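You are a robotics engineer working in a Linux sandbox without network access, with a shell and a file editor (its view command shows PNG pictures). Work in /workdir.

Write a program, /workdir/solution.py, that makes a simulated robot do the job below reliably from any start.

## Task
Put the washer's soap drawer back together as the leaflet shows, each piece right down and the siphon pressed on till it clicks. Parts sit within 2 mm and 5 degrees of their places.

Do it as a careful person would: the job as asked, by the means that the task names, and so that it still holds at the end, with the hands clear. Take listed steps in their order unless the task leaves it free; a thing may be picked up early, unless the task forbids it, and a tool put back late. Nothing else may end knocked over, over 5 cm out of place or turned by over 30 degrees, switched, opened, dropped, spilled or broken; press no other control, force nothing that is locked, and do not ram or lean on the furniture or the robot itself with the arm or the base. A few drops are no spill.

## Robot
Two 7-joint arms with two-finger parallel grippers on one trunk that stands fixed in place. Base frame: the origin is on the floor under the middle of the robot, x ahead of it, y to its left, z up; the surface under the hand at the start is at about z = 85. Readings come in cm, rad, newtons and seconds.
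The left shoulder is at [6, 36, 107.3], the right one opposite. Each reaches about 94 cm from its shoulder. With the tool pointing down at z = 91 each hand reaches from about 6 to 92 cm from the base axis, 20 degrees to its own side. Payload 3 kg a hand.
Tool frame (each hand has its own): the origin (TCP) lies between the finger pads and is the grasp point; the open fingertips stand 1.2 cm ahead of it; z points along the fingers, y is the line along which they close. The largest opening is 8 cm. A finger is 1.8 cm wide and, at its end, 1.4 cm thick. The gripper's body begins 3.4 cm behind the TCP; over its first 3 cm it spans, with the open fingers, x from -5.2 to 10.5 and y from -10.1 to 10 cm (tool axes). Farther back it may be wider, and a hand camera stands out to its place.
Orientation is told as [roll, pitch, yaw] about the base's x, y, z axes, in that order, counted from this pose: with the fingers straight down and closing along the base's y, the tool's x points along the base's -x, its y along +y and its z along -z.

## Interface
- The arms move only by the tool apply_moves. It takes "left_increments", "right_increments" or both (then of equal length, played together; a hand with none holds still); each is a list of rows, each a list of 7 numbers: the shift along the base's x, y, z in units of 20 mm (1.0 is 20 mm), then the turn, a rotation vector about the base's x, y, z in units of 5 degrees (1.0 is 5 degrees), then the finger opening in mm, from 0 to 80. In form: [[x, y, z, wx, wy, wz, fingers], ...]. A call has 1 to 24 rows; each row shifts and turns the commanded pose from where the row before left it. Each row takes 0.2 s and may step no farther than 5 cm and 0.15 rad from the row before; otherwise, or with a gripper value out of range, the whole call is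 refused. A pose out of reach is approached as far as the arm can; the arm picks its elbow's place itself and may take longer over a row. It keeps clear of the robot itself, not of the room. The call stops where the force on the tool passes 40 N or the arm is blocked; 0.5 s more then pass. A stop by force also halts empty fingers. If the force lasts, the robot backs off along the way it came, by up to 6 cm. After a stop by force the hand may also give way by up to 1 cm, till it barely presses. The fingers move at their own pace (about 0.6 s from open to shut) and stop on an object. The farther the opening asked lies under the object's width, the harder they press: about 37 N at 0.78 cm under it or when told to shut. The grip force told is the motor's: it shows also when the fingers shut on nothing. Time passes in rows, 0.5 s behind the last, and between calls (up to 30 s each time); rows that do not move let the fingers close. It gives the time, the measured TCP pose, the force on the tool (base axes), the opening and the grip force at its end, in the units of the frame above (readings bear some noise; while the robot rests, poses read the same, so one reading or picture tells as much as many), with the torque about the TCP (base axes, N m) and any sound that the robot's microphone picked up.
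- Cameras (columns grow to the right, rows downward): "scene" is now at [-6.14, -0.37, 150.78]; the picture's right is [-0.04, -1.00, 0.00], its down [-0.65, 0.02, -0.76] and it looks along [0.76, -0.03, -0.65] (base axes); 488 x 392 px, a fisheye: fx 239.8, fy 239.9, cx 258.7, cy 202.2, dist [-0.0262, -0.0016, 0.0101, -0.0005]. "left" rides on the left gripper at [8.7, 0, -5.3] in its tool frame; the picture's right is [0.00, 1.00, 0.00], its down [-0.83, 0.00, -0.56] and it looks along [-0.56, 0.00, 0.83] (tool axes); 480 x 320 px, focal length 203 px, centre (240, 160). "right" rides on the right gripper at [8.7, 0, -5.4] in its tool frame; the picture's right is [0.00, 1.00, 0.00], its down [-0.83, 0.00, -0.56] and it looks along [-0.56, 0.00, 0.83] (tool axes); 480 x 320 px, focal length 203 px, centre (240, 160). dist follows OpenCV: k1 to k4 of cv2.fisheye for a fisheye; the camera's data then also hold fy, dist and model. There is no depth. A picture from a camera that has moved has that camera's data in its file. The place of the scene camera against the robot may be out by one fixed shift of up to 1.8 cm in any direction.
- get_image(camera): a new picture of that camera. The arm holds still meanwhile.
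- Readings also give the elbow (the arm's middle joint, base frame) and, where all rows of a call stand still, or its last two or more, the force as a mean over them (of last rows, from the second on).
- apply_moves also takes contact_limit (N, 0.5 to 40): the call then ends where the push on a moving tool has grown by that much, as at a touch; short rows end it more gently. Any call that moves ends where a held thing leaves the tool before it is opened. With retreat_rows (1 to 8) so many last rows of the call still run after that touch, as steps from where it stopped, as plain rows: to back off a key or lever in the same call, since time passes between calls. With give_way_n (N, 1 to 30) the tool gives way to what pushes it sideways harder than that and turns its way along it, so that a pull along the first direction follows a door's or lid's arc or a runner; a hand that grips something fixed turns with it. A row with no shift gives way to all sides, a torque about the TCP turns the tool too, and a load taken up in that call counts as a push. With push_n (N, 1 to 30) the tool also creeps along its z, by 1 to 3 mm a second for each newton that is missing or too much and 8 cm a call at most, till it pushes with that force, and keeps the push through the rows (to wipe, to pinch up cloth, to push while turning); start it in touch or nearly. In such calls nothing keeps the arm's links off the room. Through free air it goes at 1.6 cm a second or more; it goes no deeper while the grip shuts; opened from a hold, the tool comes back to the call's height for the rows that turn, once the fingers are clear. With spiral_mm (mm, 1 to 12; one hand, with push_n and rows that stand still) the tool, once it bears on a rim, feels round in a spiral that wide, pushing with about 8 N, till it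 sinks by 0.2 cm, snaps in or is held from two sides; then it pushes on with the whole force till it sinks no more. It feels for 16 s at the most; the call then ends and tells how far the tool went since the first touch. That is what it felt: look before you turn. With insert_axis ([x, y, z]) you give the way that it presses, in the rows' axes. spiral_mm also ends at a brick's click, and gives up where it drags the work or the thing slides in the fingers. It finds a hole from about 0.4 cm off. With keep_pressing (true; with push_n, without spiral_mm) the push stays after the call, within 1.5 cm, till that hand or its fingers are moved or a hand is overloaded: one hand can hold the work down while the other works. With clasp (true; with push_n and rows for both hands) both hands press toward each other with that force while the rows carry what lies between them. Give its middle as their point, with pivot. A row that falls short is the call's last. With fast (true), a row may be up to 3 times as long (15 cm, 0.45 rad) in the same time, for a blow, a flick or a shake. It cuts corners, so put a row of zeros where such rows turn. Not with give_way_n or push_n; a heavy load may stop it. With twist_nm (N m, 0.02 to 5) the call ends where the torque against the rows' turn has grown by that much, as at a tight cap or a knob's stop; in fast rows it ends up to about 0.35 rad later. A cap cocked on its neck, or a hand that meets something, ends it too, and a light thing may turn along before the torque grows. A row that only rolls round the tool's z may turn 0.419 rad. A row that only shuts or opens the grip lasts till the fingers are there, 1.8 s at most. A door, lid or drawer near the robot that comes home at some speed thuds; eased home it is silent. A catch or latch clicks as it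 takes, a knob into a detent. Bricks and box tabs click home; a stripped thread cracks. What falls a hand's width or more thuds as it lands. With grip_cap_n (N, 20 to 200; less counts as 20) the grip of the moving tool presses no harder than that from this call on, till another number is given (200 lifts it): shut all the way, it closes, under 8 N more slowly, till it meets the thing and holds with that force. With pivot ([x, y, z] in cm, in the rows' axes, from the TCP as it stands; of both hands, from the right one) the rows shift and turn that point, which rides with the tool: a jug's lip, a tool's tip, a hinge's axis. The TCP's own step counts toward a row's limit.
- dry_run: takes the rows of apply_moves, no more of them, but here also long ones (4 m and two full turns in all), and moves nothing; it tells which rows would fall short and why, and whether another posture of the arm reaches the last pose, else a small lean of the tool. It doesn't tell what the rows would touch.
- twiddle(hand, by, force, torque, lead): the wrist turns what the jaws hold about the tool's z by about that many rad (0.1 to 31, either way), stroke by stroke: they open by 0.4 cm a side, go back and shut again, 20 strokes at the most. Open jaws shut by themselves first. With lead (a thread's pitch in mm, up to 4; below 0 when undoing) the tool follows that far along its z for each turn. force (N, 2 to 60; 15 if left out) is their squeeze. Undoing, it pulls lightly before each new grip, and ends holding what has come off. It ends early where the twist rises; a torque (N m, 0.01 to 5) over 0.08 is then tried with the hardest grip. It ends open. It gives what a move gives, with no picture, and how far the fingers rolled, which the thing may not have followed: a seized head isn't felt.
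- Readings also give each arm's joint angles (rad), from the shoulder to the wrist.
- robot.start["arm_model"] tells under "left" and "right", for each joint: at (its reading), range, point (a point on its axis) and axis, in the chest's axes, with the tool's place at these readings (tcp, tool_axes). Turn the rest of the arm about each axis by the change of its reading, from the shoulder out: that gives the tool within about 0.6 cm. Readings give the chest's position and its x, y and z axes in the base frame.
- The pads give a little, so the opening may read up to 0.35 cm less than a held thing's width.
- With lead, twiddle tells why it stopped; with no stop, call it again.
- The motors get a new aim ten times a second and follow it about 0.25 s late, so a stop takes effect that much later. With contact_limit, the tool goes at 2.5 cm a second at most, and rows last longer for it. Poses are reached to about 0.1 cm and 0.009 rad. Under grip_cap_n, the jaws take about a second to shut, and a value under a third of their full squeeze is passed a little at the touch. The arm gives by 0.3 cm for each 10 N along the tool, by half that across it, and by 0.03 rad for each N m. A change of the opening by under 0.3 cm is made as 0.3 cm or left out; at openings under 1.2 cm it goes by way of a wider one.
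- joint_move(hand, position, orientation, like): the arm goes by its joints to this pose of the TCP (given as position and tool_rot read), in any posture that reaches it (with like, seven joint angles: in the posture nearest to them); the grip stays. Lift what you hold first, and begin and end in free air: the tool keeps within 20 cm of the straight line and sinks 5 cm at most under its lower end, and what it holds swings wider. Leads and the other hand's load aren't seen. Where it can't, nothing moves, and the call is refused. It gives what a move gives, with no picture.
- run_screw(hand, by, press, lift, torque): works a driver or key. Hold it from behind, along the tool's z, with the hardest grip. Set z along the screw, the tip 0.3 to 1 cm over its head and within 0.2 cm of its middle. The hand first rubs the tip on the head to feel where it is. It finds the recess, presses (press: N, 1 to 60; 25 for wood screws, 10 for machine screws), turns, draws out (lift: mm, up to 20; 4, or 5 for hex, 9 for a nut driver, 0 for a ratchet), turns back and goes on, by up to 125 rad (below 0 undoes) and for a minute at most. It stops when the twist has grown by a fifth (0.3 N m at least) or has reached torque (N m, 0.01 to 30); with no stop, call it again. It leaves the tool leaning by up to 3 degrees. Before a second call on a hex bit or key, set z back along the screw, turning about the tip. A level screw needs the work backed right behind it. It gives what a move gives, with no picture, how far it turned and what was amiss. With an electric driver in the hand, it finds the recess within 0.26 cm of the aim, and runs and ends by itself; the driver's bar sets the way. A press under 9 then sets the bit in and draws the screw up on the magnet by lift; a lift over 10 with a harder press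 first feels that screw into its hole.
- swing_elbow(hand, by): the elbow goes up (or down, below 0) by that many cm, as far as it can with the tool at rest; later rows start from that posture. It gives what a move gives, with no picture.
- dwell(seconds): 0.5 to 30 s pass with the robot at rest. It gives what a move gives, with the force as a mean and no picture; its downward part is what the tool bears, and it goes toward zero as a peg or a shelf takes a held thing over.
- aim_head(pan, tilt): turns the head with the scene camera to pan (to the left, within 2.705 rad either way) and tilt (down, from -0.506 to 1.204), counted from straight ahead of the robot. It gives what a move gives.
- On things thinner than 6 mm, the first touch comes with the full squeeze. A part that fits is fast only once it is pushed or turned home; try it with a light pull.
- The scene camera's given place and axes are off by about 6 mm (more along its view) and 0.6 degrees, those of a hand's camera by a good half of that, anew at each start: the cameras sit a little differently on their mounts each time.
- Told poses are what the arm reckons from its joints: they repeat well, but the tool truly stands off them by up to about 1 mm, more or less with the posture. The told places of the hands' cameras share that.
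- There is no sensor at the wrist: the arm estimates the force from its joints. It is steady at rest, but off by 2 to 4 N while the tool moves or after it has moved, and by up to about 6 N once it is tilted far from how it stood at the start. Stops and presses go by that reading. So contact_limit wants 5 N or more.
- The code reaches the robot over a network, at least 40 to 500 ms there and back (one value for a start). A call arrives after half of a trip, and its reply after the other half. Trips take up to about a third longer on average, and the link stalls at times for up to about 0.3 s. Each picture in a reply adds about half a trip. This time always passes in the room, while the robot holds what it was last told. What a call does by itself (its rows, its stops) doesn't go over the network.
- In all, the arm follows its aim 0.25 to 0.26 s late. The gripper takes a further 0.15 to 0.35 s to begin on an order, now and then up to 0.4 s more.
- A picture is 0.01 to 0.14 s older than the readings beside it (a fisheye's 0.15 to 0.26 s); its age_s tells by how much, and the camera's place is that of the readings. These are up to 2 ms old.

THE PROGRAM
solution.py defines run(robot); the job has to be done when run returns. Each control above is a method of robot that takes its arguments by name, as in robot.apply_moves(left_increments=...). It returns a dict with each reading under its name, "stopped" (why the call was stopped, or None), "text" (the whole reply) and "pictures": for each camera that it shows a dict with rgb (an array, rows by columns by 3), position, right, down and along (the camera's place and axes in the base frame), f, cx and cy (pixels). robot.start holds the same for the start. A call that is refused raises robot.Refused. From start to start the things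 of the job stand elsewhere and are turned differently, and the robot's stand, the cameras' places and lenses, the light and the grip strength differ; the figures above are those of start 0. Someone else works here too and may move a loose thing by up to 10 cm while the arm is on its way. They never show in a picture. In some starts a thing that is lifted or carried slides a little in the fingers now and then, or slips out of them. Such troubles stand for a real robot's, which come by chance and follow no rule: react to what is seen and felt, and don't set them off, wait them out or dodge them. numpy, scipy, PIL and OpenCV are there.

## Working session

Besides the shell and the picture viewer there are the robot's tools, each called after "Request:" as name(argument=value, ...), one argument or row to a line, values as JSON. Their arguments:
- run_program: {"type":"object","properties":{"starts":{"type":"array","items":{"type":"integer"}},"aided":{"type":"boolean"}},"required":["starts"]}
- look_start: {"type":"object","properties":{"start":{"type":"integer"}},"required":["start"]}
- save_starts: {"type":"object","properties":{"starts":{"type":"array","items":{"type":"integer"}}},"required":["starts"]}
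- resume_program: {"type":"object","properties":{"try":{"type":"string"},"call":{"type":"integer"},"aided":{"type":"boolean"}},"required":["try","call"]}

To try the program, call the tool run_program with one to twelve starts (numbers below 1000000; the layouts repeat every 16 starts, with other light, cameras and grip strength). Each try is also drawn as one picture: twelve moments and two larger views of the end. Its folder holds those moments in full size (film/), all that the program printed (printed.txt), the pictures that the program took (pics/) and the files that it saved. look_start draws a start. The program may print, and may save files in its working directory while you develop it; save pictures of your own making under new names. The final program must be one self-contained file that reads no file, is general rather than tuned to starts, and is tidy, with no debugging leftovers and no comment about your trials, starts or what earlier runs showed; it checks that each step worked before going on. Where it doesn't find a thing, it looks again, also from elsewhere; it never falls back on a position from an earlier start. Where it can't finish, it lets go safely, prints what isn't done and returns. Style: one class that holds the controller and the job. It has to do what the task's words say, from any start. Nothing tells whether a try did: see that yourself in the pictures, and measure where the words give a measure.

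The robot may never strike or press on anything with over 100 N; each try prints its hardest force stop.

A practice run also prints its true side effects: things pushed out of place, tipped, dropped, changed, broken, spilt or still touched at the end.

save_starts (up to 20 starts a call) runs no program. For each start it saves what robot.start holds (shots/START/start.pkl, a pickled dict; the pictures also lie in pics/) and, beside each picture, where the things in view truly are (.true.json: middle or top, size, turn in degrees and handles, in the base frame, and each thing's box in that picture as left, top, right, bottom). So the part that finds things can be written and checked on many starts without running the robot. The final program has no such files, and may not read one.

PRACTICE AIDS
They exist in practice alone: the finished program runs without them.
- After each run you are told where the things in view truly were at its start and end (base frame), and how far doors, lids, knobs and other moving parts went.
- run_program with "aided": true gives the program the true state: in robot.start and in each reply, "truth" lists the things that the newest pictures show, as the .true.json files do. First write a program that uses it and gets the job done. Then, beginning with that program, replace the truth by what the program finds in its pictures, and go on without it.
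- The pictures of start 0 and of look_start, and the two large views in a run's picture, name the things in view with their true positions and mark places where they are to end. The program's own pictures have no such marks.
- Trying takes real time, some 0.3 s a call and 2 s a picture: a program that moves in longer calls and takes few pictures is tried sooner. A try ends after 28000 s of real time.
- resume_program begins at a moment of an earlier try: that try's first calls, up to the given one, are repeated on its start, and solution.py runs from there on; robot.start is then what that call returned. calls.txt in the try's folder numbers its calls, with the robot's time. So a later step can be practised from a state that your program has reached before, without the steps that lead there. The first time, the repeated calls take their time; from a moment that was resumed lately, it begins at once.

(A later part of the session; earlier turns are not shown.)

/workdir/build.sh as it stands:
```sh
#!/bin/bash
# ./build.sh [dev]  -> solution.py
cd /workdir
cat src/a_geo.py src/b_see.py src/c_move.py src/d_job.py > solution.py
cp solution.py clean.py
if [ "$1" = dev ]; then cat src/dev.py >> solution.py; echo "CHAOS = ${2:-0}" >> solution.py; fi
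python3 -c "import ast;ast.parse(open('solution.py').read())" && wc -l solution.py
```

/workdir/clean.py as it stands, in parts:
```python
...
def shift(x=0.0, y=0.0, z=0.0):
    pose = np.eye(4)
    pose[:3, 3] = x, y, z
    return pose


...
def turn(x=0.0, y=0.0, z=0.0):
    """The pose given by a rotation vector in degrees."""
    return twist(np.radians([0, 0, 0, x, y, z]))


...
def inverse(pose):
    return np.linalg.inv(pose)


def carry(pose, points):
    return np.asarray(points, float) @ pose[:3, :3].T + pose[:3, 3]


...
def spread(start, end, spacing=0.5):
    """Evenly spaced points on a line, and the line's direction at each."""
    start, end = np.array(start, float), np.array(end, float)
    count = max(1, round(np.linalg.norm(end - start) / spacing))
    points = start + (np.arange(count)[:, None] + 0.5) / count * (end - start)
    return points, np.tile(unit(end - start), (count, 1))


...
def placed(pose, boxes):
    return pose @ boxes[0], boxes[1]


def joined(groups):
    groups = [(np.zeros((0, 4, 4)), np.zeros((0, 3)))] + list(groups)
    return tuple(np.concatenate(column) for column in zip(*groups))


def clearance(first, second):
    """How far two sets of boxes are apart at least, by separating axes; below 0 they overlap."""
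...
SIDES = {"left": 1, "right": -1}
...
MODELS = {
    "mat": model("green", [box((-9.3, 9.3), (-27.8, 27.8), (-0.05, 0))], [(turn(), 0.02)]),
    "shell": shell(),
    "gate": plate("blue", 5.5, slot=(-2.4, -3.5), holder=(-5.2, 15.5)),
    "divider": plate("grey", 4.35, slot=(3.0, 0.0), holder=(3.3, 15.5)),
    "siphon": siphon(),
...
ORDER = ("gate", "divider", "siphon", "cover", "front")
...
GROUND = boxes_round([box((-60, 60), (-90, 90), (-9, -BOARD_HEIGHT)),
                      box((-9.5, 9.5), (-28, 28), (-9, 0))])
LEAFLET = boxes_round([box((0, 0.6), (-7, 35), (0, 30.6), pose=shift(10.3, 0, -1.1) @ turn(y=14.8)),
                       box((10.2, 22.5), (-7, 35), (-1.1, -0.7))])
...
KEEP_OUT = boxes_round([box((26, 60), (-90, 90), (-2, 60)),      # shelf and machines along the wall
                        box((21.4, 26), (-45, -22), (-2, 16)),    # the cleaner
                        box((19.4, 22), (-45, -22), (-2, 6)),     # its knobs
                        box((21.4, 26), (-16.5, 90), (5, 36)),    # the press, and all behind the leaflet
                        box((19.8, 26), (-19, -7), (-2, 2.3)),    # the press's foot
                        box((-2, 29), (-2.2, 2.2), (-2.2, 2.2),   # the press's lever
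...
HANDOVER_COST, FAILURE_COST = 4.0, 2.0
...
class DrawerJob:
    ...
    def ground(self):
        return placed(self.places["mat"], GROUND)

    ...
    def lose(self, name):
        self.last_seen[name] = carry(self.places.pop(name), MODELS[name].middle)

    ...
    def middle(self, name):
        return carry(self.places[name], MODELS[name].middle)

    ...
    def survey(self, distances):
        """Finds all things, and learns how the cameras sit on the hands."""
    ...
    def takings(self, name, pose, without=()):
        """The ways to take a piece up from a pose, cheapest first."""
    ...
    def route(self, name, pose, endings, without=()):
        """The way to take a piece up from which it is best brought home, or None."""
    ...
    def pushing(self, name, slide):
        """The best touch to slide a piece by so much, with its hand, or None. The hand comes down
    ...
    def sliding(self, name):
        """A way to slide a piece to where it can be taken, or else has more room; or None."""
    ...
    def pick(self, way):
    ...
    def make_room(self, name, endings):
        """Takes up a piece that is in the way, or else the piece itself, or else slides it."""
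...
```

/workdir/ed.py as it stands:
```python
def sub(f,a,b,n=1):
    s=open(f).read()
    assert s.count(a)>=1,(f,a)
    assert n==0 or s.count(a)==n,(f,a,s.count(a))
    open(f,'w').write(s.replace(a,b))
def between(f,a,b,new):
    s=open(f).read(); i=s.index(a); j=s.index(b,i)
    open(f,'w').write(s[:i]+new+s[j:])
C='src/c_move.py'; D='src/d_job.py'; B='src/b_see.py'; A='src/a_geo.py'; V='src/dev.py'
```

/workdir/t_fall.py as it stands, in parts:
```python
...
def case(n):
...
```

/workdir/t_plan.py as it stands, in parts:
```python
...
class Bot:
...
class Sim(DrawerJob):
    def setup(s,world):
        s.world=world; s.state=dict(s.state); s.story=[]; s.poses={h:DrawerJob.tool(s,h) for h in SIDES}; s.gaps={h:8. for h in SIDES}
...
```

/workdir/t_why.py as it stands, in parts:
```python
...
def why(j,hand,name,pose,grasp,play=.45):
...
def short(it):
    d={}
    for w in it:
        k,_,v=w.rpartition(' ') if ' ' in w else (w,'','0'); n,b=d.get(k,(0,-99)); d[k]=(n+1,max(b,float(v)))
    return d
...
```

```bash
cd /workdir && ./build.sh dev && cat > t9.py <<'E'
from t_fall import *
from t_why import why, short
for n in map(int,sys.argv[1:]):
    name,W,done,xy,rest=case(n)
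    j=Sim(Bot(n%16)); j.setup(W); j.survey(0); j.done=list(done)
    m=inverse(W['mat'])
    print('==',n,name,'mat',W['mat'][:2,3].round(1),'xy',xy.round(1),'up',(m@W[name])[:3,2].round(2),'z',(m@W[name])[2,3].round(2),{k:(m@W[k])[:2,3].round(1).tolist() for k in('shell','front')})
    for h in SIDES: print('  ',h,short(why(j,h,name,j.places[name],g) for g in MODELS[name].grasps))
    pose, boxes, obstacles = j.places[name], MODELS[name].boxes, j.obstacles([name])
    barriers = joined([obstacles, placed(shift(z=-0.5), j.ground())]); start = clearance(placed(pose, boxes), obstacles)
    out=[]
    for angle, length in product(range(0, 360, 30), (2.7, 5, 9)):
        slide = carry(turn(z=angle), length * X)
        on = [placed(shift(*step) @ pose, boxes) for step in (*spread(0 * slide, slide)[0], slide)]
        if clearance(joined(on), barriers) > min(start - 0.1, 0.1):
            out.append((angle,length,bool(j.takings(name, shift(*slide) @ pose)),bool(j.pushing(name,slide))))
    print('   start',round(start,2),out)
E
time python3 t9.py 11 31 71 91 106 126 141 89 104
```

```text
1779 solution.py
== 11 divider mat [70.5  6. ] xy [ 5.5 19.8] up [0. 1. 0.] z 0.15 {'shell': [0.0, -1.2], 'front': [1.8, 23.2]}
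   left {'tilt': (376, 0.0), 'leaflet': (43, -1.7), 'strain': (19, 0.0), 'front': (27, -1.9), 'above': (1, 0.0), 'ground': (20, 0.0)}
   right {'tilt': (376, 0.0), 'strain': (110, 0.0)}
   start 0.13 [(0, 2.7, False, False), (30, 2.7, False, False)]
== 31 divider mat [70.5  6. ] xy [ 5.4 11.7] up [-0.9  0.4  0. ] z 0.15 {'shell': [0.0, -1.2], 'front': [-0.7, 23.3]}
   left {'tilt': (376, 0.0), 'leaflet': (40, -0.8), 'strain': (34, 0.0), 'shell': (17, -0.3), 'above': (5, 0.0), 'holders': (2, -1.2), 'ground': (12, 0.0)}
   right {'tilt': (376, 0.0), 'strain': (100, 0.0), 'shell': (2, -1.6), 'ground': (8, 0.0)}
   start 0.18 []
== 71 divider mat [65.5  1. ] xy [ 0.  12.5] up [-0.1  1.   0. ] z 0.15 {'shell': [0.0, -1.2], 'front': [-4.1, 18.2]}
   left {'tilt': (376, 0.0), 'strain': (28, 0.0), 'front': (40, -0.3), 'shell': (22, -0.2), 'leaflet': (4, -2.4), 'ground': (10, 0.0), 'above': (6, 0.0)}
   right {'tilt': (376, 0.0), 'shell': (24, -0.2), 'strain': (52, 0.0), 'above': (2, 0.0), 'front': (20, -2.3), 'ground': (12, 0.0)}
   start 0.14 []
== 91 divider mat [60.5  1. ] xy [ 7.8 16.1] up [-0.2  1.   0. ] z 0.15 {'shell': [0.0, -1.2], 'front': [0.1, 21.1]}
   left {'tilt': (376, 0.0), 'strain': (28, 0.0), 'leaflet': (51, -1.2), 'front': (15, -2.1), 'ground': (8, 0.0), 'above': (8, 0.0)}
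   right {'tilt': (376, 0.0), 'strain': (80, 0.0), 'leaflet': (6, -4.9), 'front': (12, -2.1), 'ground': (12, 0.0)}
   start 0.04 [(270, 2.7, False, False)]
== 106 divider mat [70.5  6. ] xy [ 0.3 18.7] up [0.7 0.7 0. ] z 0.15 {'shell': [0.0, -1.2], 'front': [-0.7, 23.3]}
   left {'tilt': (376, 0.0), 'front': (60, -1.0), 'shell': (2, -1.1), 'leaflet': (3, -2.0), 'holders': (7, -0.6), 'strain': (26, 0.0), 'ground': (12, 0.0)}
   right {'tilt': (376, 0.0), 'strain': (96, 0.0), 'front': (5, -1.3), 'shell': (1, -1.5), 'ground': (8, 0.0)}
   start 0.37 []
== 126 divider mat [65.5 -9. ] xy [ 5.  11.8] up [-1.  -0.2  0. ] z 0.15 {'shell': [0.0, -1.2], 'front': [-10.3, 19.3]}
   left {'tilt': (376, 0.0), 'leaflet': (32, -0.5), 'holders': (6, -0.7), 'shell': (18, -0.6), 'above': (2, 0.0), 'strain': (42, 0.0), 'ground': (10, 0.0)}
   right {'tilt': (376, 0.0), 'leaflet': (29, -0.5), 'holders': (6, -0.7), 'shell': (18, -0.6), 'strain': (44, 0.0), 'above': (1, 0.0), 'ground': (12, 0.0)}
   start 0.53 []
== 141 divider mat [70.5 -4. ] xy [ 5.3 11.4] up [-0.9 -0.4  0. ] z 0.15 {'shell': [0.0, -1.2], 'front': [5.5, 25.6]}
   left {'tilt': (376, 0.0), 'leaflet': (20, -1.8), 'front': (10, -1.7), 'shell': (10, -0.9), 'strain': (56, 0.0), 'holders': (3, -1.0), 'above': (1, 0.0), 'ground': (10, 0.0)}
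   right {'tilt': (376, 0.0), 'strain': (84, 0.0), 'holders': (3, -1.0), 'shell': (7, -1.1), 'front': (6, -1.9), 'leaflet': (6, -1.8), 'ground': (4, 0.0)}
   start 0.16 []
== 89 front mat [65.5 -4. ] xy [-12.4  13.9] up [-1.   0.1 -0.2] z 1.58 {'shell': [0.0, -1.2], 'front': [-9.0, 13.7]}
   left {'tilt': (238, 0.0), 'ground': (16, 0.0), 'strain': (6, 0.0)}
   right {'tilt': (238, 0.0), 'ground': (11, 0.0), 'strain': (11, 0.0)}
   start 1.85 [(60, 2.7, False, True), (90, 2.7, False, True), (90, 5, False, True), (90, 9, False, True), (120, 2.7, False, True), (120, 5, False, True), (120, 9, False, True), (150, 2.7, False, True), (150, 5, False, True), (150, 9, False, True), (180, 2.7, False, True), (180, 5, False, True), (180, 9, False, True), (210, 2.7, False, True), (210, 5, False, True), (210, 9, False, True), (240, 2.7, False, True), (240, 5, False, True), (240, 9, False, True), (270, 2.7, False, True), (270, 5, False, True), (270, 9, False, True), (300, 2.7, False, True)]
== 104 front mat [60.5  1. ] xy [-10.5  14. ] up [-0.9 -0.  -0.3] z 2.3 {'shell': [0.0, -1.2], 'front': [-7.3, 14.1]}
   left {'tilt': (238, 0.0), 'ground': (16, 0.0), 'strain': (5, 0.0), 'above': (1, 0.0)}
   right {'tilt': (238, 0.0), 'ground': (11, 0.0), 'strain': (11, 0.0)}
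   start 0.19 [(90, 2.7, False, True), (90, 5, False, True), (120, 2.7, False, True), (120, 5, False, True), (120, 9, False, True), (150, 2.7, False, True), (150, 5, False, True), (150, 9, False, True), (180, 2.7, False, True), (180, 5, False, True), (180, 9, False, True), (210, 2.7, False, True), (210, 5, False, True), (210, 9, False, True), (240, 2.7, False, True), (240, 5, False, True), (240, 9, False, True), (270, 2.7, False, True)]
real	1m13.357s
user	1m13.149s
sys	0m0.088s
```

```bash
cd /workdir; cat src/dev.py; cat t_drop.py ev.sh dv.sh; ls runs
```

```text
# ======== DEV ONLY ========
import pickle, time, traceback
NAMES = {"liquid gate": "gate", "drawer divider": "divider", "softener siphon": "siphon", "softener cover": "cover",
         "drawer front": "front", "soap drawer shell": "shell", "drawer kit board": "mat"}
CENTRE = {"gate": (0, 0, 3.3), "divider": (0, 0, 3.3), "siphon": (0, 0, 3.4), "cover": (0, 0, 1.25),
          "front": (0, -0.35, 3.5), "shell": (0, 0, 2.5), "mat": (0, 0, 0.15)}
np.set_printoptions(precision=2, suppress=True, linewidth=200)


class Recorder:
    def __init__(self, robot):
        self.r, self.start, self.Refused = robot, robot.start, robot.Refused
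        self.log, self.truth, self.n, self.snaps = [("start", {}, robot.start)], {}, 0, {}

    def __getattr__(self, name):
        def call(**k):
            o = getattr(self.r, name)(**k)
            self.n += 1
            self.log.append((name, k, o))
            for t in o.get("truth") or []:
                if t["name"] in NAMES:
                    self.truth[NAMES[t["name"]]] = dict(t, n=self.n)
            if name == "dry_run" and "short" in o["text"]:
                print("   dry:", o["text"][:160].replace("\n", " "))
            if name == "apply_moves":
                extra = [l for l in o["text"].split("\n") if l.split(":")[0].split("_")[0] not in
                         ("time", "left", "right", "chest position", "chest axes", "head pan, tilt") and "allow a turn" not in l and l.strip()]
                h = "left" if "left_increments" in k else "right"
                if extra or "contact_limit" in k:
                    print(f"   #{self.n} {h} {o[h + '_position']} F{o[h + '_force']} gap {o[h + '_finger_gap']}", " | ".join(extra)[:170])
            return o
        return call


class Dev(DrawerJob):
    def versus(self, name, pose=None):
        pose = self.places.get(name) if pose is None else pose
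        if pose is None:
            return f"{name}: unknown"
        c, t = carry(pose, CENTRE[name]), self.robot.truth.get(name)
        s = f"{name} {c} yaw {heading(-pose[:3, 1]):.1f} tilt {np.degrees(np.arccos(np.clip(pose[2, 2], -1, 1))):.1f}"
        if t:
            s += f" | err {c - t['centre']} yaw {t['yaw']} tilt {t['tilt']} age {self.robot.n - t['n']}"
        return s

    def take_view(self, camera):
        view = super().take_view(camera)
        view.n = self.robot.n
        state = {k: v for k, v in vars(self).items() if k not in ("robot", "state")}
        self.robot.snaps[view.n] = pickle.dumps((camera, state, dict(self.state, pictures=None), dict(self.robot.truth)))
        return view

    def best_fit(self, name, poses, views, *a, **k):
        pose, agreement = super().best_fit(name, poses, views, *a, **k)
        print(f"   #{self.robot.n} fit {len(poses)}x{len(views)} {agreement:.2f}", self.versus(name, pose) if pose is not None else name)
        return pose, agreement

    def calibrate(self, views):
        super().calibrate(views)
        print("  mounts", {h: np.r_[e[:3], np.degrees(e[3:])] for h, e in self.mount_error.items()}, self.gain)
        for name in self.places:
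            print("    ", self.versus(name), f"{self.agreement(name, self.places[name], views):.2f}")

    def measure_hold(self, views, with_shell):
        before = self.held.grasp.pose
        super().measure_hold(views, with_shell)
        d = inverse(self.held.grasp.pose) @ before
        print("   hold change", d[:3, 3], np.degrees(rotation_vector(d)), "|", self.versus(self.held.name))
        if with_shell:
            print("        ", self.versus("shell"), f"{self.agreement('shell', self.places['shell'], views):.2f}")

    def pick(self, way):
        print(f"#{self.robot.n} t={self.state['time']:.0f} PICK {way.name} {way.hand} cost {way.cost:.1f} open {way.opening:.1f} w {way.grasp.width}",
              self.posture(way.hand, self.places[way.name] @ way.grasp.pose), "in piece", way.grasp.pose[:3, 3], way.grasp.pose[:3, 2])
        super().pick(way)

    def hand_over(self, second, meeting):
        print(f"#{self.robot.n} t={self.state['time']:.0f} HANDOVER", self.posture(self.held.hand, meeting @ self.held.grasp.pose),
              self.posture(OTHER[self.held.hand], meeting @ second.pose))
        super().hand_over(second, meeting)

    def insert(self, seat, opening):
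        print(f"#{self.robot.n} t={self.state['time']:.0f} INSERT {self.held.name} {self.held.hand}", self.posture(self.held.hand, self.seat(self.held.name) @ seat @ self.held.grasp.pose), opening, f'tilt {np.degrees(np.arccos(min(seat[2,2],1))):.0f}')
        super().insert(seat, opening)

    def lower(self, hand, home, slack):
        n = self.robot.n
        r = super().lower(hand, home, slack)
        print(f"#{self.robot.n} LOWERED {r} calls {self.robot.n - n} off", (self.tool(hand) - home)[:3, 3])
        return r

    def lay_aside(self, *a, **k):
        print(f"#{self.robot.n} t={self.state['time']:.0f} ASIDE {self.held.name}")
        super().lay_aside(*a, **k)

    def slide(self, way):
        print(f"#{self.robot.n} t={self.state['time']:.0f} SLIDE {way.name} {way.hand} {way.slide} pressed {way.touch.pressed} open {way.touch.width}",
              self.posture(way.hand, way.touch.pose))
        super().slide(way)

    def untwist(self, hand):
        print(f"#{self.robot.n} t={self.state['time']:.0f} UNTWIST {hand}", np.degrees(self.state[f"{hand}_joint angles"]))
        super().untwist(hand)
        print("   now", np.degrees(self.state[f"{hand}_joint angles"]), self.state["text"][-200:].replace("\n", " "))

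    def move(self, hand, goal, step=3.0):
        poses = self.between(hand, self.aim[hand], goal, step, eased=True)
        length = np.linalg.norm((goal - self.aim[hand])[:3, 3])
        if not hasattr(self, "dice"):
            self.dice, self.drops = np.random.default_rng(int(abs(self.robot.start["head pan, tilt"][0]) * 1e4)), []
        if (self.load(hand) and self.drops.count(self.held.name) < 1 and len(self.drops) < 3
                and self.dice.random() < CHAOS * length / 40):
            self.drops.append(self.held.name)
            self.play(hand, poses[:self.dice.integers(1, len(poses) + 1)])
            print(f"#{self.robot.n} t={self.state['time']:.0f} CHAOS drop {self.held.name} at", carry(inverse(self.places["mat"]), self.middle(self.held.name)))
            self.set_fingers(hand, min(self.held.grasp.width + 1.2, 8))
            self.play(hand, [self.aim[hand]] * 3)
            self.set_fingers(hand, 0.0)
            self.play(hand, [self.aim[hand]] * 3)
        super().move(hand, goal, step)

    def search(self, name):
        print(f"#{self.robot.n} t={self.state['time']:.0f} SEARCH {name}")
        super().search(name)


def run(robot):
    import builtins
    rec = Recorder(robot)
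    t0 = time.process_time()
    out, told = open("dev.txt", "w"), []

    def both(*a, **k):
        builtins.print(*a, file=out, flush=True)
        line = " ".join(map(str, a))
        if not line.startswith(("#", " ")) and line not in told:
            told.append(line)
            builtins.print(f"[{rec.n}]", line[:110] if "Traceback" not in line else line)
    globals()["print"] = both
    try:
        Dev(rec).run()
    except Exception:
        print(traceback.format_exc())
    print("cpu", round(time.process_time() - t0), "calls", rec.n, "pictures", sum(l[0] == "get_image" for l in rec.log))
    if True:
        pickle.dump(rec.snaps, open("snaps.pkl", "wb"))
        slim = [(n, k, dict(o, pictures={c: dict(p, rgb=None) for c, p in (o.get("pictures") or {}).items()})) for n, k, o in rec.log]
        pickle.dump(slim, open("log.pkl", "wb"))
import glob,re,sys
from rp import *
for d in sorted(glob.glob('runs/*_start*')):
    run=tuple(map(int,re.findall(r'\d+',d)))
    if run[0]<int(sys.argv[1]) or not glob.glob(d+'/snaps.pkl'): continue
    txt=open(d+'/dev.txt').read().split('\n'); log,snaps=data(run); last=''
    for i,l in enumerate(txt):
        if re.match(r'#\d+ t=\d+ (PICK|HANDOVER|INSERT|ASIDE)',l): last=l.split()[2]
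        m=re.match(r'Setback: the (\w+) has slipped',l)
        if not m: continue
        n=int(re.search(r'#(\d+)',next(x for x in txt[i:] if x.startswith('#')))[1])
        t=next((t for k in range(n+1,min(n+40,len(log))) for t in (log[k][2].get('truth') or []) if NAMES.get(t['name'])==m[1] and log[k][0]=='get_image'),None)
        sh=pickle.loads(snaps[min(k for k in snaps if k>n)])[3]['shell']['centre']
        print(run,m[1],last,t and (np.array(t['centre'])-[sh[0],sh[1],86.1],t['tilt']))
#!/bin/bash
# ev.sh RUN [starts...] : events only
r=$(printf "%03d" $1); shift
for d in ${@:-$(ls -d /workdir/runs/${r}_start* | sed 's/.*start//' | sort -n)}; do
  echo "== $d: $(grep -h 'PICK\|HANDOVER\|INSERT\|ASIDE\|SEARCH\|SLIDE\|UNTWIST\|CHAOS\|Setback\|Giving\|Not done\|together\|Error' /workdir/runs/${r}_start$d/dev.txt | sed -E -e 's/^#([0-9]+) t=[0-9]+ (PICK|INSERT|SLIDE) (...)[a-z]* (.).*/\1\2-\3-\4/' -e 's/^#([0-9]+) t=[0-9]+ CHAOS drop (...)[a-z]* at/\1DROP-\2/' -e 's/^#([0-9]+) t=[0-9]+ ([A-Z]+).*/\1\2/' -e 's/Setback: (the )?(.*)\./(\2)/' -e 's/PICK-/P/; s/INSERT-/I/; s/HANDOVER/HO/; s/The drawer is back together./DONE/; s/has slipped out of the fingers/slip/' | tr '\n' ' ' | sed 's/  */ /g' | cut -c1-${W:-700})"
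done
#!/bin/bash
# dv.sh RUN START [from] [to]  : compact dev log
f=$(printf "/workdir/runs/%03d_start%d/dev.txt" $1 $2)
awk -v a=${3:-0} -v b=${4:-99999} '{ if (match($0,/#[0-9]+/)) n=substr($0,RSTART+1,RLENGTH-1)+0; if (n>=a && n<=b) print }' $f | sed -E -e 's/stopped in row ([0-9]*) \([a-z]* hand\): the force on the tool changed.*/TOUCH r\1/' -e 's/ age 0//' -e 's/ +/ /g; s/\[ /[/g; s/ \]/]/g' -e '/ fit |hold change|^ shell/s/\[[-0-9. ]*\] yaw/yaw/' -e 's/yaw /y/g; s/tilt /t/g; s/\| err/e/; s/hold change/hold/' | uniq | cut -c1-150
002_start11
003_start0
004_start0
005_start0
006_start11
007_start0
008_start0
009_start0
010_start0
011_start1
011_start12
011_start2
011_start3
011_start4
012_start1
012_start12
012_start13
012_start2
012_start3
012_start6
013_start6
014_start0
014_start10
014_start11
014_start13
014_start14
014_start15
014_start4
014_start5
014_start6
014_start7
014_start8
014_start9
015_start10
015_start17
015_start18
015_start19
015_start21
015_start22
015_start28
015_start8
016_start10
016_start22
016_start28
016_start33
016_start35
016_start36
016_start39
016_start41
016_start43
016_start46
```

```bash
cd /workdir && python3 t_drop.py 11 2>&1 | tail -40; W=420 ./ev.sh 14 5 6 8 10; W=420 ./ev.sh 15 8 10; W=500 ./ev.sh 12 2 6 12; grep -l SLIDE runs/*/dev.txt
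```

```text
(12, 12) front PICK (array([-0.6, 14.8,  3.7]), 18)
(12, 12) siphon HANDOVER (array([-25.6,   8.8,  -0.2]), 90)
(12, 12) front INSERT (array([-16.5,  19.7,   2.9]), 5)
(12, 2) siphon HANDOVER (array([ 3.5, -6.5,  3.8]), 157)
(14, 10) gate PICK (array([-5.4, 17. ,  3.3]), 7)
(14, 10) front ASIDE (array([-21.7,  22.8,   0. ]), 90)
(14, 10) front INSERT (array([-13.1,  21.4,   0.8]), 92)
(14, 5) siphon HANDOVER (array([-12.4, -18. ,  -0.2]), 90)
(14, 5) front PICK (array([-4.8, 28.3,  1.1]), 90)
(14, 6) siphon HANDOVER (array([-21.3,   6. ,  -0.2]), 90)
(14, 6) siphon INSERT (array([-11.7, -10.3,   0.3]), 80)
(14, 8) cover ASIDE (array([-16.7, -21.1,   0.1]), 0)
(15, 10) front PICK (array([-2.9, 21.4,  3.5]), 0)
(15, 10) divider INSERT (array([ 2.5, 11.1,  3.2]), 12)
(15, 8) cover PICK (array([ -7.8, -17.1,   1.2]), 0)
(16, 10) gate INSERT (array([-12.4,   8.9,  -0.4]), 96)
(16, 10) gate HANDOVER (array([-16.1,  -1.7,  -1. ]), 90)
(16, 10) front ASIDE (array([-20.1,  24.8,   0. ]), 90)
(16, 10) siphon HANDOVER (array([ -6.2, -42.6,  -0.2]), 90)
(16, 10) siphon HANDOVER (array([-16.5, -11.4,  -0.2]), 93)
(16, 10) front HANDOVER (array([-22.1,   7.1,   0. ]), 90)
(16, 22) divider INSERT (array([ 3.2, 12.3,  2.5]), 43)
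(16, 28) gate INSERT (array([-43.5, -33.1, -86. ]), 90)
(16, 33) gate INSERT (array([-11.3,   6.8,  -0.3]), 93)
(16, 33) divider INSERT (array([ 6.7, 14.9,  0.9]), 90)
(16, 36) gate INSERT (array([-6.1, 16.4,  3.3]), 8)
(16, 36) divider HANDOVER (array([-16.9,   9.5,  -1. ]), 90)
(16, 39) divider ASIDE (array([-32. ,  -0.2,   1.1]), 90)
(16, 41) divider INSERT (array([ 3.2, 14.4,  1.1]), 72)
(16, 41) siphon HANDOVER (array([-22.7,   1.9,  -0.2]), 90)
(16, 43) cover INSERT (array([ 4.1, -4.6,  5.6]), 93)
(16, 46) gate INSERT (array([-10.7,  -5.7,  -0.2]), 91)
(16, 46) cover INSERT (array([-7.5, -1.5,  2.6]), 67)
== 5: 50Pgat-l 63Igat-l 81Pdiv-l 95Idiv-l 110Psip-r 124HO (siphon slip) 128SEARCH 142Psip-r 155HO 175Isip-l 197Pcov-r 213Icov-r 229Pfro-l (front slip) 242SEARCH 257Pfro-l 267HO 292Ifro-r (front has not gone home) 309Ifro-r (front has not gone home) 324Ifro-r (front has not gone home) 339Ifro-r (front has not gone home) 354Ifro-r DONE 
== 6: 51Pgat-l 65Igat-l 82Pdiv-l 97Idiv-l 111SLIDE-sip-r 123SEARCH 139SLIDE-sip-r 150SEARCH 167SLIDE-sip-r 177SEARCH 194SLIDE-sip-r 203SEARCH 219Psip-r 231HO (siphon slip) 252SEARCH 267Psip-r 282HO 301UNTWIST 307Isip-l (siphon slip) 312SEARCH 328Psip-l 343HO 363Isip-r 383Pcov-r 401Icov-r 417Pfro-l 429UNTWIST 434Ifro-l (front has not gone home) 450Ifro-l (front has not gone home) 465Ifro-l (front has not gone home) 480Ifro-
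== 8: 50SEARCH 64SEARCH 78Pgat-l (fingers missed the gate) 92SEARCH 108Pgat-r (fingers missed the gate) 120SEARCH 135Pgat-l (not where it was: gate) 142SEARCH 159Pgat-r (fingers missed the gate) 171SEARCH 186Pgat-r (fingers missed the gate) 198SEARCH 213Pgat-l (fingers missed the gate) 226SEARCH 242SLIDE-gat-r 251SEARCH 265Pcov-r 277ASIDE (cover slip) 280SEARCH 295Pgat-r (not where it was: gate) 301SEARCH 318Pcov-r 329ASID
== 10: 50Pgat-l (gate slip) 63SEARCH 77Pfro-l 89ASIDE (front slip) 92SEARCH 107Pgat-l 118Igat-l 136Pdiv-l 150Idiv-l 167Psip-r 183HO 204UNTWIST 208Isip-l (siphon has not gone home) 226Isip-l 250Pcov-r 266Icov-r (cover has not gone home) 286Icov-r (cover has not gone home) 297Icov-r 312Pfro-l 324HO 344Ifro-r (front slip) 347SEARCH 363UNTWIST 368Pfro-l 381HO 401Ifro-r DONE 
== 8: 53Pgat-l 66Igat-l 101Pdiv-l 112Idiv-l 138Psip-r 153HO 172Isip-l 213Pcov-r (cover slip) 227SEARCH 241Pcov-r 254Icov-r 283Pfro-l 297Ifro-l DONE 
== 10: 53Pgat-l 66Igat-l 96Pfro-l (front slip) 108SEARCH 123Pfro-l 134ASIDE 140SEARCH 155Pdiv-l 167Idiv-l (divider slip) 169SEARCH 218UNTWIST 221SLIDE-div-l 231SEARCH 337Pdiv-l (not where it was: divider) 344SEARCH 408UNTWIST 413Pdiv-l (not where it was: divider) 419SEARCH 511SLIDE-div-l 522SEARCH 584UNTWIST 589SLIDE-div-l 600SEARCH 706SLIDE-div-l 717SEARCH 839UNTWIST 843Pdiv-r (fingers missed the divider) 852SEARCH 960SLID
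== 2: 50Pgat-l 63Igat-l 78Pdiv-l 95Idiv-l (divider has not gone home) 108Idiv-l 128Psip-r 143HO (siphon slip) 145SEARCH (there is no way to take the siphon) 161SEARCH (right hand has no place to look from) 161SEARCH (right hand has no place to look from) 161SEARCH (right hand has no place to look from) 161SEARCH (right hand has no place to look from) 161SEARCH (right hand has no place to look from) 161SEARCH (right hand has no place to look from) 161SEARCH (right hand has no place to look from) 161SEA
== 6: 51Pgat-l 65Igat-l 84Pdiv-l 98Idiv-l (there is no way to take the siphon) 112SEARCH (there is no way to take the siphon) 129SEARCH Giving up: there is no way to take the siphon. Not done: siphon, cover, front. 
== 12: 51Pfro-l (front slip) 65SEARCH 80Pfro-l (not where it was: front) 85SEARCH 100Pfro-l 112ASIDE 120SEARCH 136Pgat-l (not where it was: gate) 140SEARCH 154Pgat-l 166Igat-l 181Pdiv-l (not where it was: divider) 188SEARCH 203Pdiv-l 214Idiv-l 229Psip-r 244HO (siphon slip) 250SEARCH 268Psip-r 283HO 301Isip-l 329Pcov-r 344Icov-r 361Pfro-l 374Ifro-l (front slip) 377SEARCH 390Pfro-l 402Ifro-l DONE 
runs/014_start6/dev.txt
runs/014_start8/dev.txt
runs/015_start10/dev.txt
runs/015_start22/dev.txt
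runs/016_start41/dev.txt
```

```bash
cd /workdir && cp -r src src_v017a && cat > p.py <<'E'
from ed import *
between(D,'    def sliding(self, name):','    def resting_places','''    def sliding(self, name):
        """A way to slide a piece to where it can be taken, or else has more room; or None. It may
        brush along the holders and the drawer's other parts, which turn it into line."""
        pose, boxes, obstacles, slides = self.places[name], MODELS[name].boxes, self.obstacles([name]), []
        barriers = placed(self.places["mat"], joined([LEAFLET, KEEP_OUT, placed(shift(z=-0.5), GROUND)]))
        start, leeway = (clearance(placed(pose, boxes), others) for others in (obstacles, barriers))
        for angle, length in product(range(0, 360, 30), (2.7, 5, 9)):
            slide = carry(turn(z=angle), length * X)
            on_the_way = [placed(shift(*step) @ pose, boxes) for step in (*spread(0 * slide, slide)[0], slide)]
            brush = max(min(start - 0.1, 0.1) - clearance(joined(on_the_way), obstacles), 0)
            if brush < 0.9 and clearance(joined(on_the_way), barriers) > min(leeway - 0.1, 0.1):
                gain = min(clearance(on_the_way[-1], obstacles), 8) - start - 0.2 * slide[0]
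                gain += 8 * bool(self.takings(name, shift(*slide) @ pose))
                cost = 6 * brush + FAILURE_COST * self.failed.count((name, *slide))
                slides += [(gain - cost, slide)] * int(gain > 0)
        ways = (self.pushing(name, slide) for _, slide in sorted(slides, key=lambda entry: -entry[0]))
        return next(filter(None, ways), None)

''')
between(D,'    def make_room(self, name, endings):','    def attempt','''    def make_room(self, name, endings):
        """Takes up or slides a piece that is in the way, or the piece itself, or at last one near it."""
        loose = [piece for piece in reversed(ORDER) if piece not in (name, *self.done)]
        blocking = [piece for piece in loose if self.route(name, self.places[name], endings, without=[piece])]
        near = [piece for piece in loose if np.linalg.norm(self.middle(piece) - self.middle(name)) < 16]
        for to_take, to_slide in ((blocking + [name], [name] + blocking), (near, near)):
            for piece in to_take:
                if ways := self.takings(piece, self.places[piece]):
                    return self.pick(ways[0])
            for piece in to_slide:
                if way := self.sliding(piece):
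                    return self.slide(way)
        self.reserve /= 3
        self.lose(name)
        raise (RuntimeError if self.reserve > 0.1 else LookupError)(f"there is no way to take the {name}")

''')
E
PYTHONPATH=. python3 p.py; ./build.sh dev; grep -n "def between" -A8 ed.py; (python3 t_fall.py - 11,31,71,91 & python3 t_fall.py - 106,126,141; wait)
```

```text
1784 solution.py
6:def between(f,a,b,new):
7-    s=open(f).read(); i=s.index(a); j=s.index(b,i)
8-    open(f,'w').write(s[:i]+new+s[j:])
9-C='src/c_move.py'; D='src/d_job.py'; B='src/b_see.py'; A='src/a_geo.py'; V='src/dev.py'
{'divider': '3/3'}
11 divider 70.5 [ 5.5 19.8] rest 0 96s OK SLIDE-div-l SLIDE-div-l SLIDE-div-l SLIDE-div-l div-l ASIDE div-l HO i | 
91 divider 60.5 [ 7.8 16.1] rest 0 42s OK fro-l ASIDE SLIDE-div-l div-l ASIDE div-r HO in0.2 | 
{'divider': '4/4'}
```

```bash
cd /workdir && ./build.sh dev 0.3
```

```text
1784 solution.py
```

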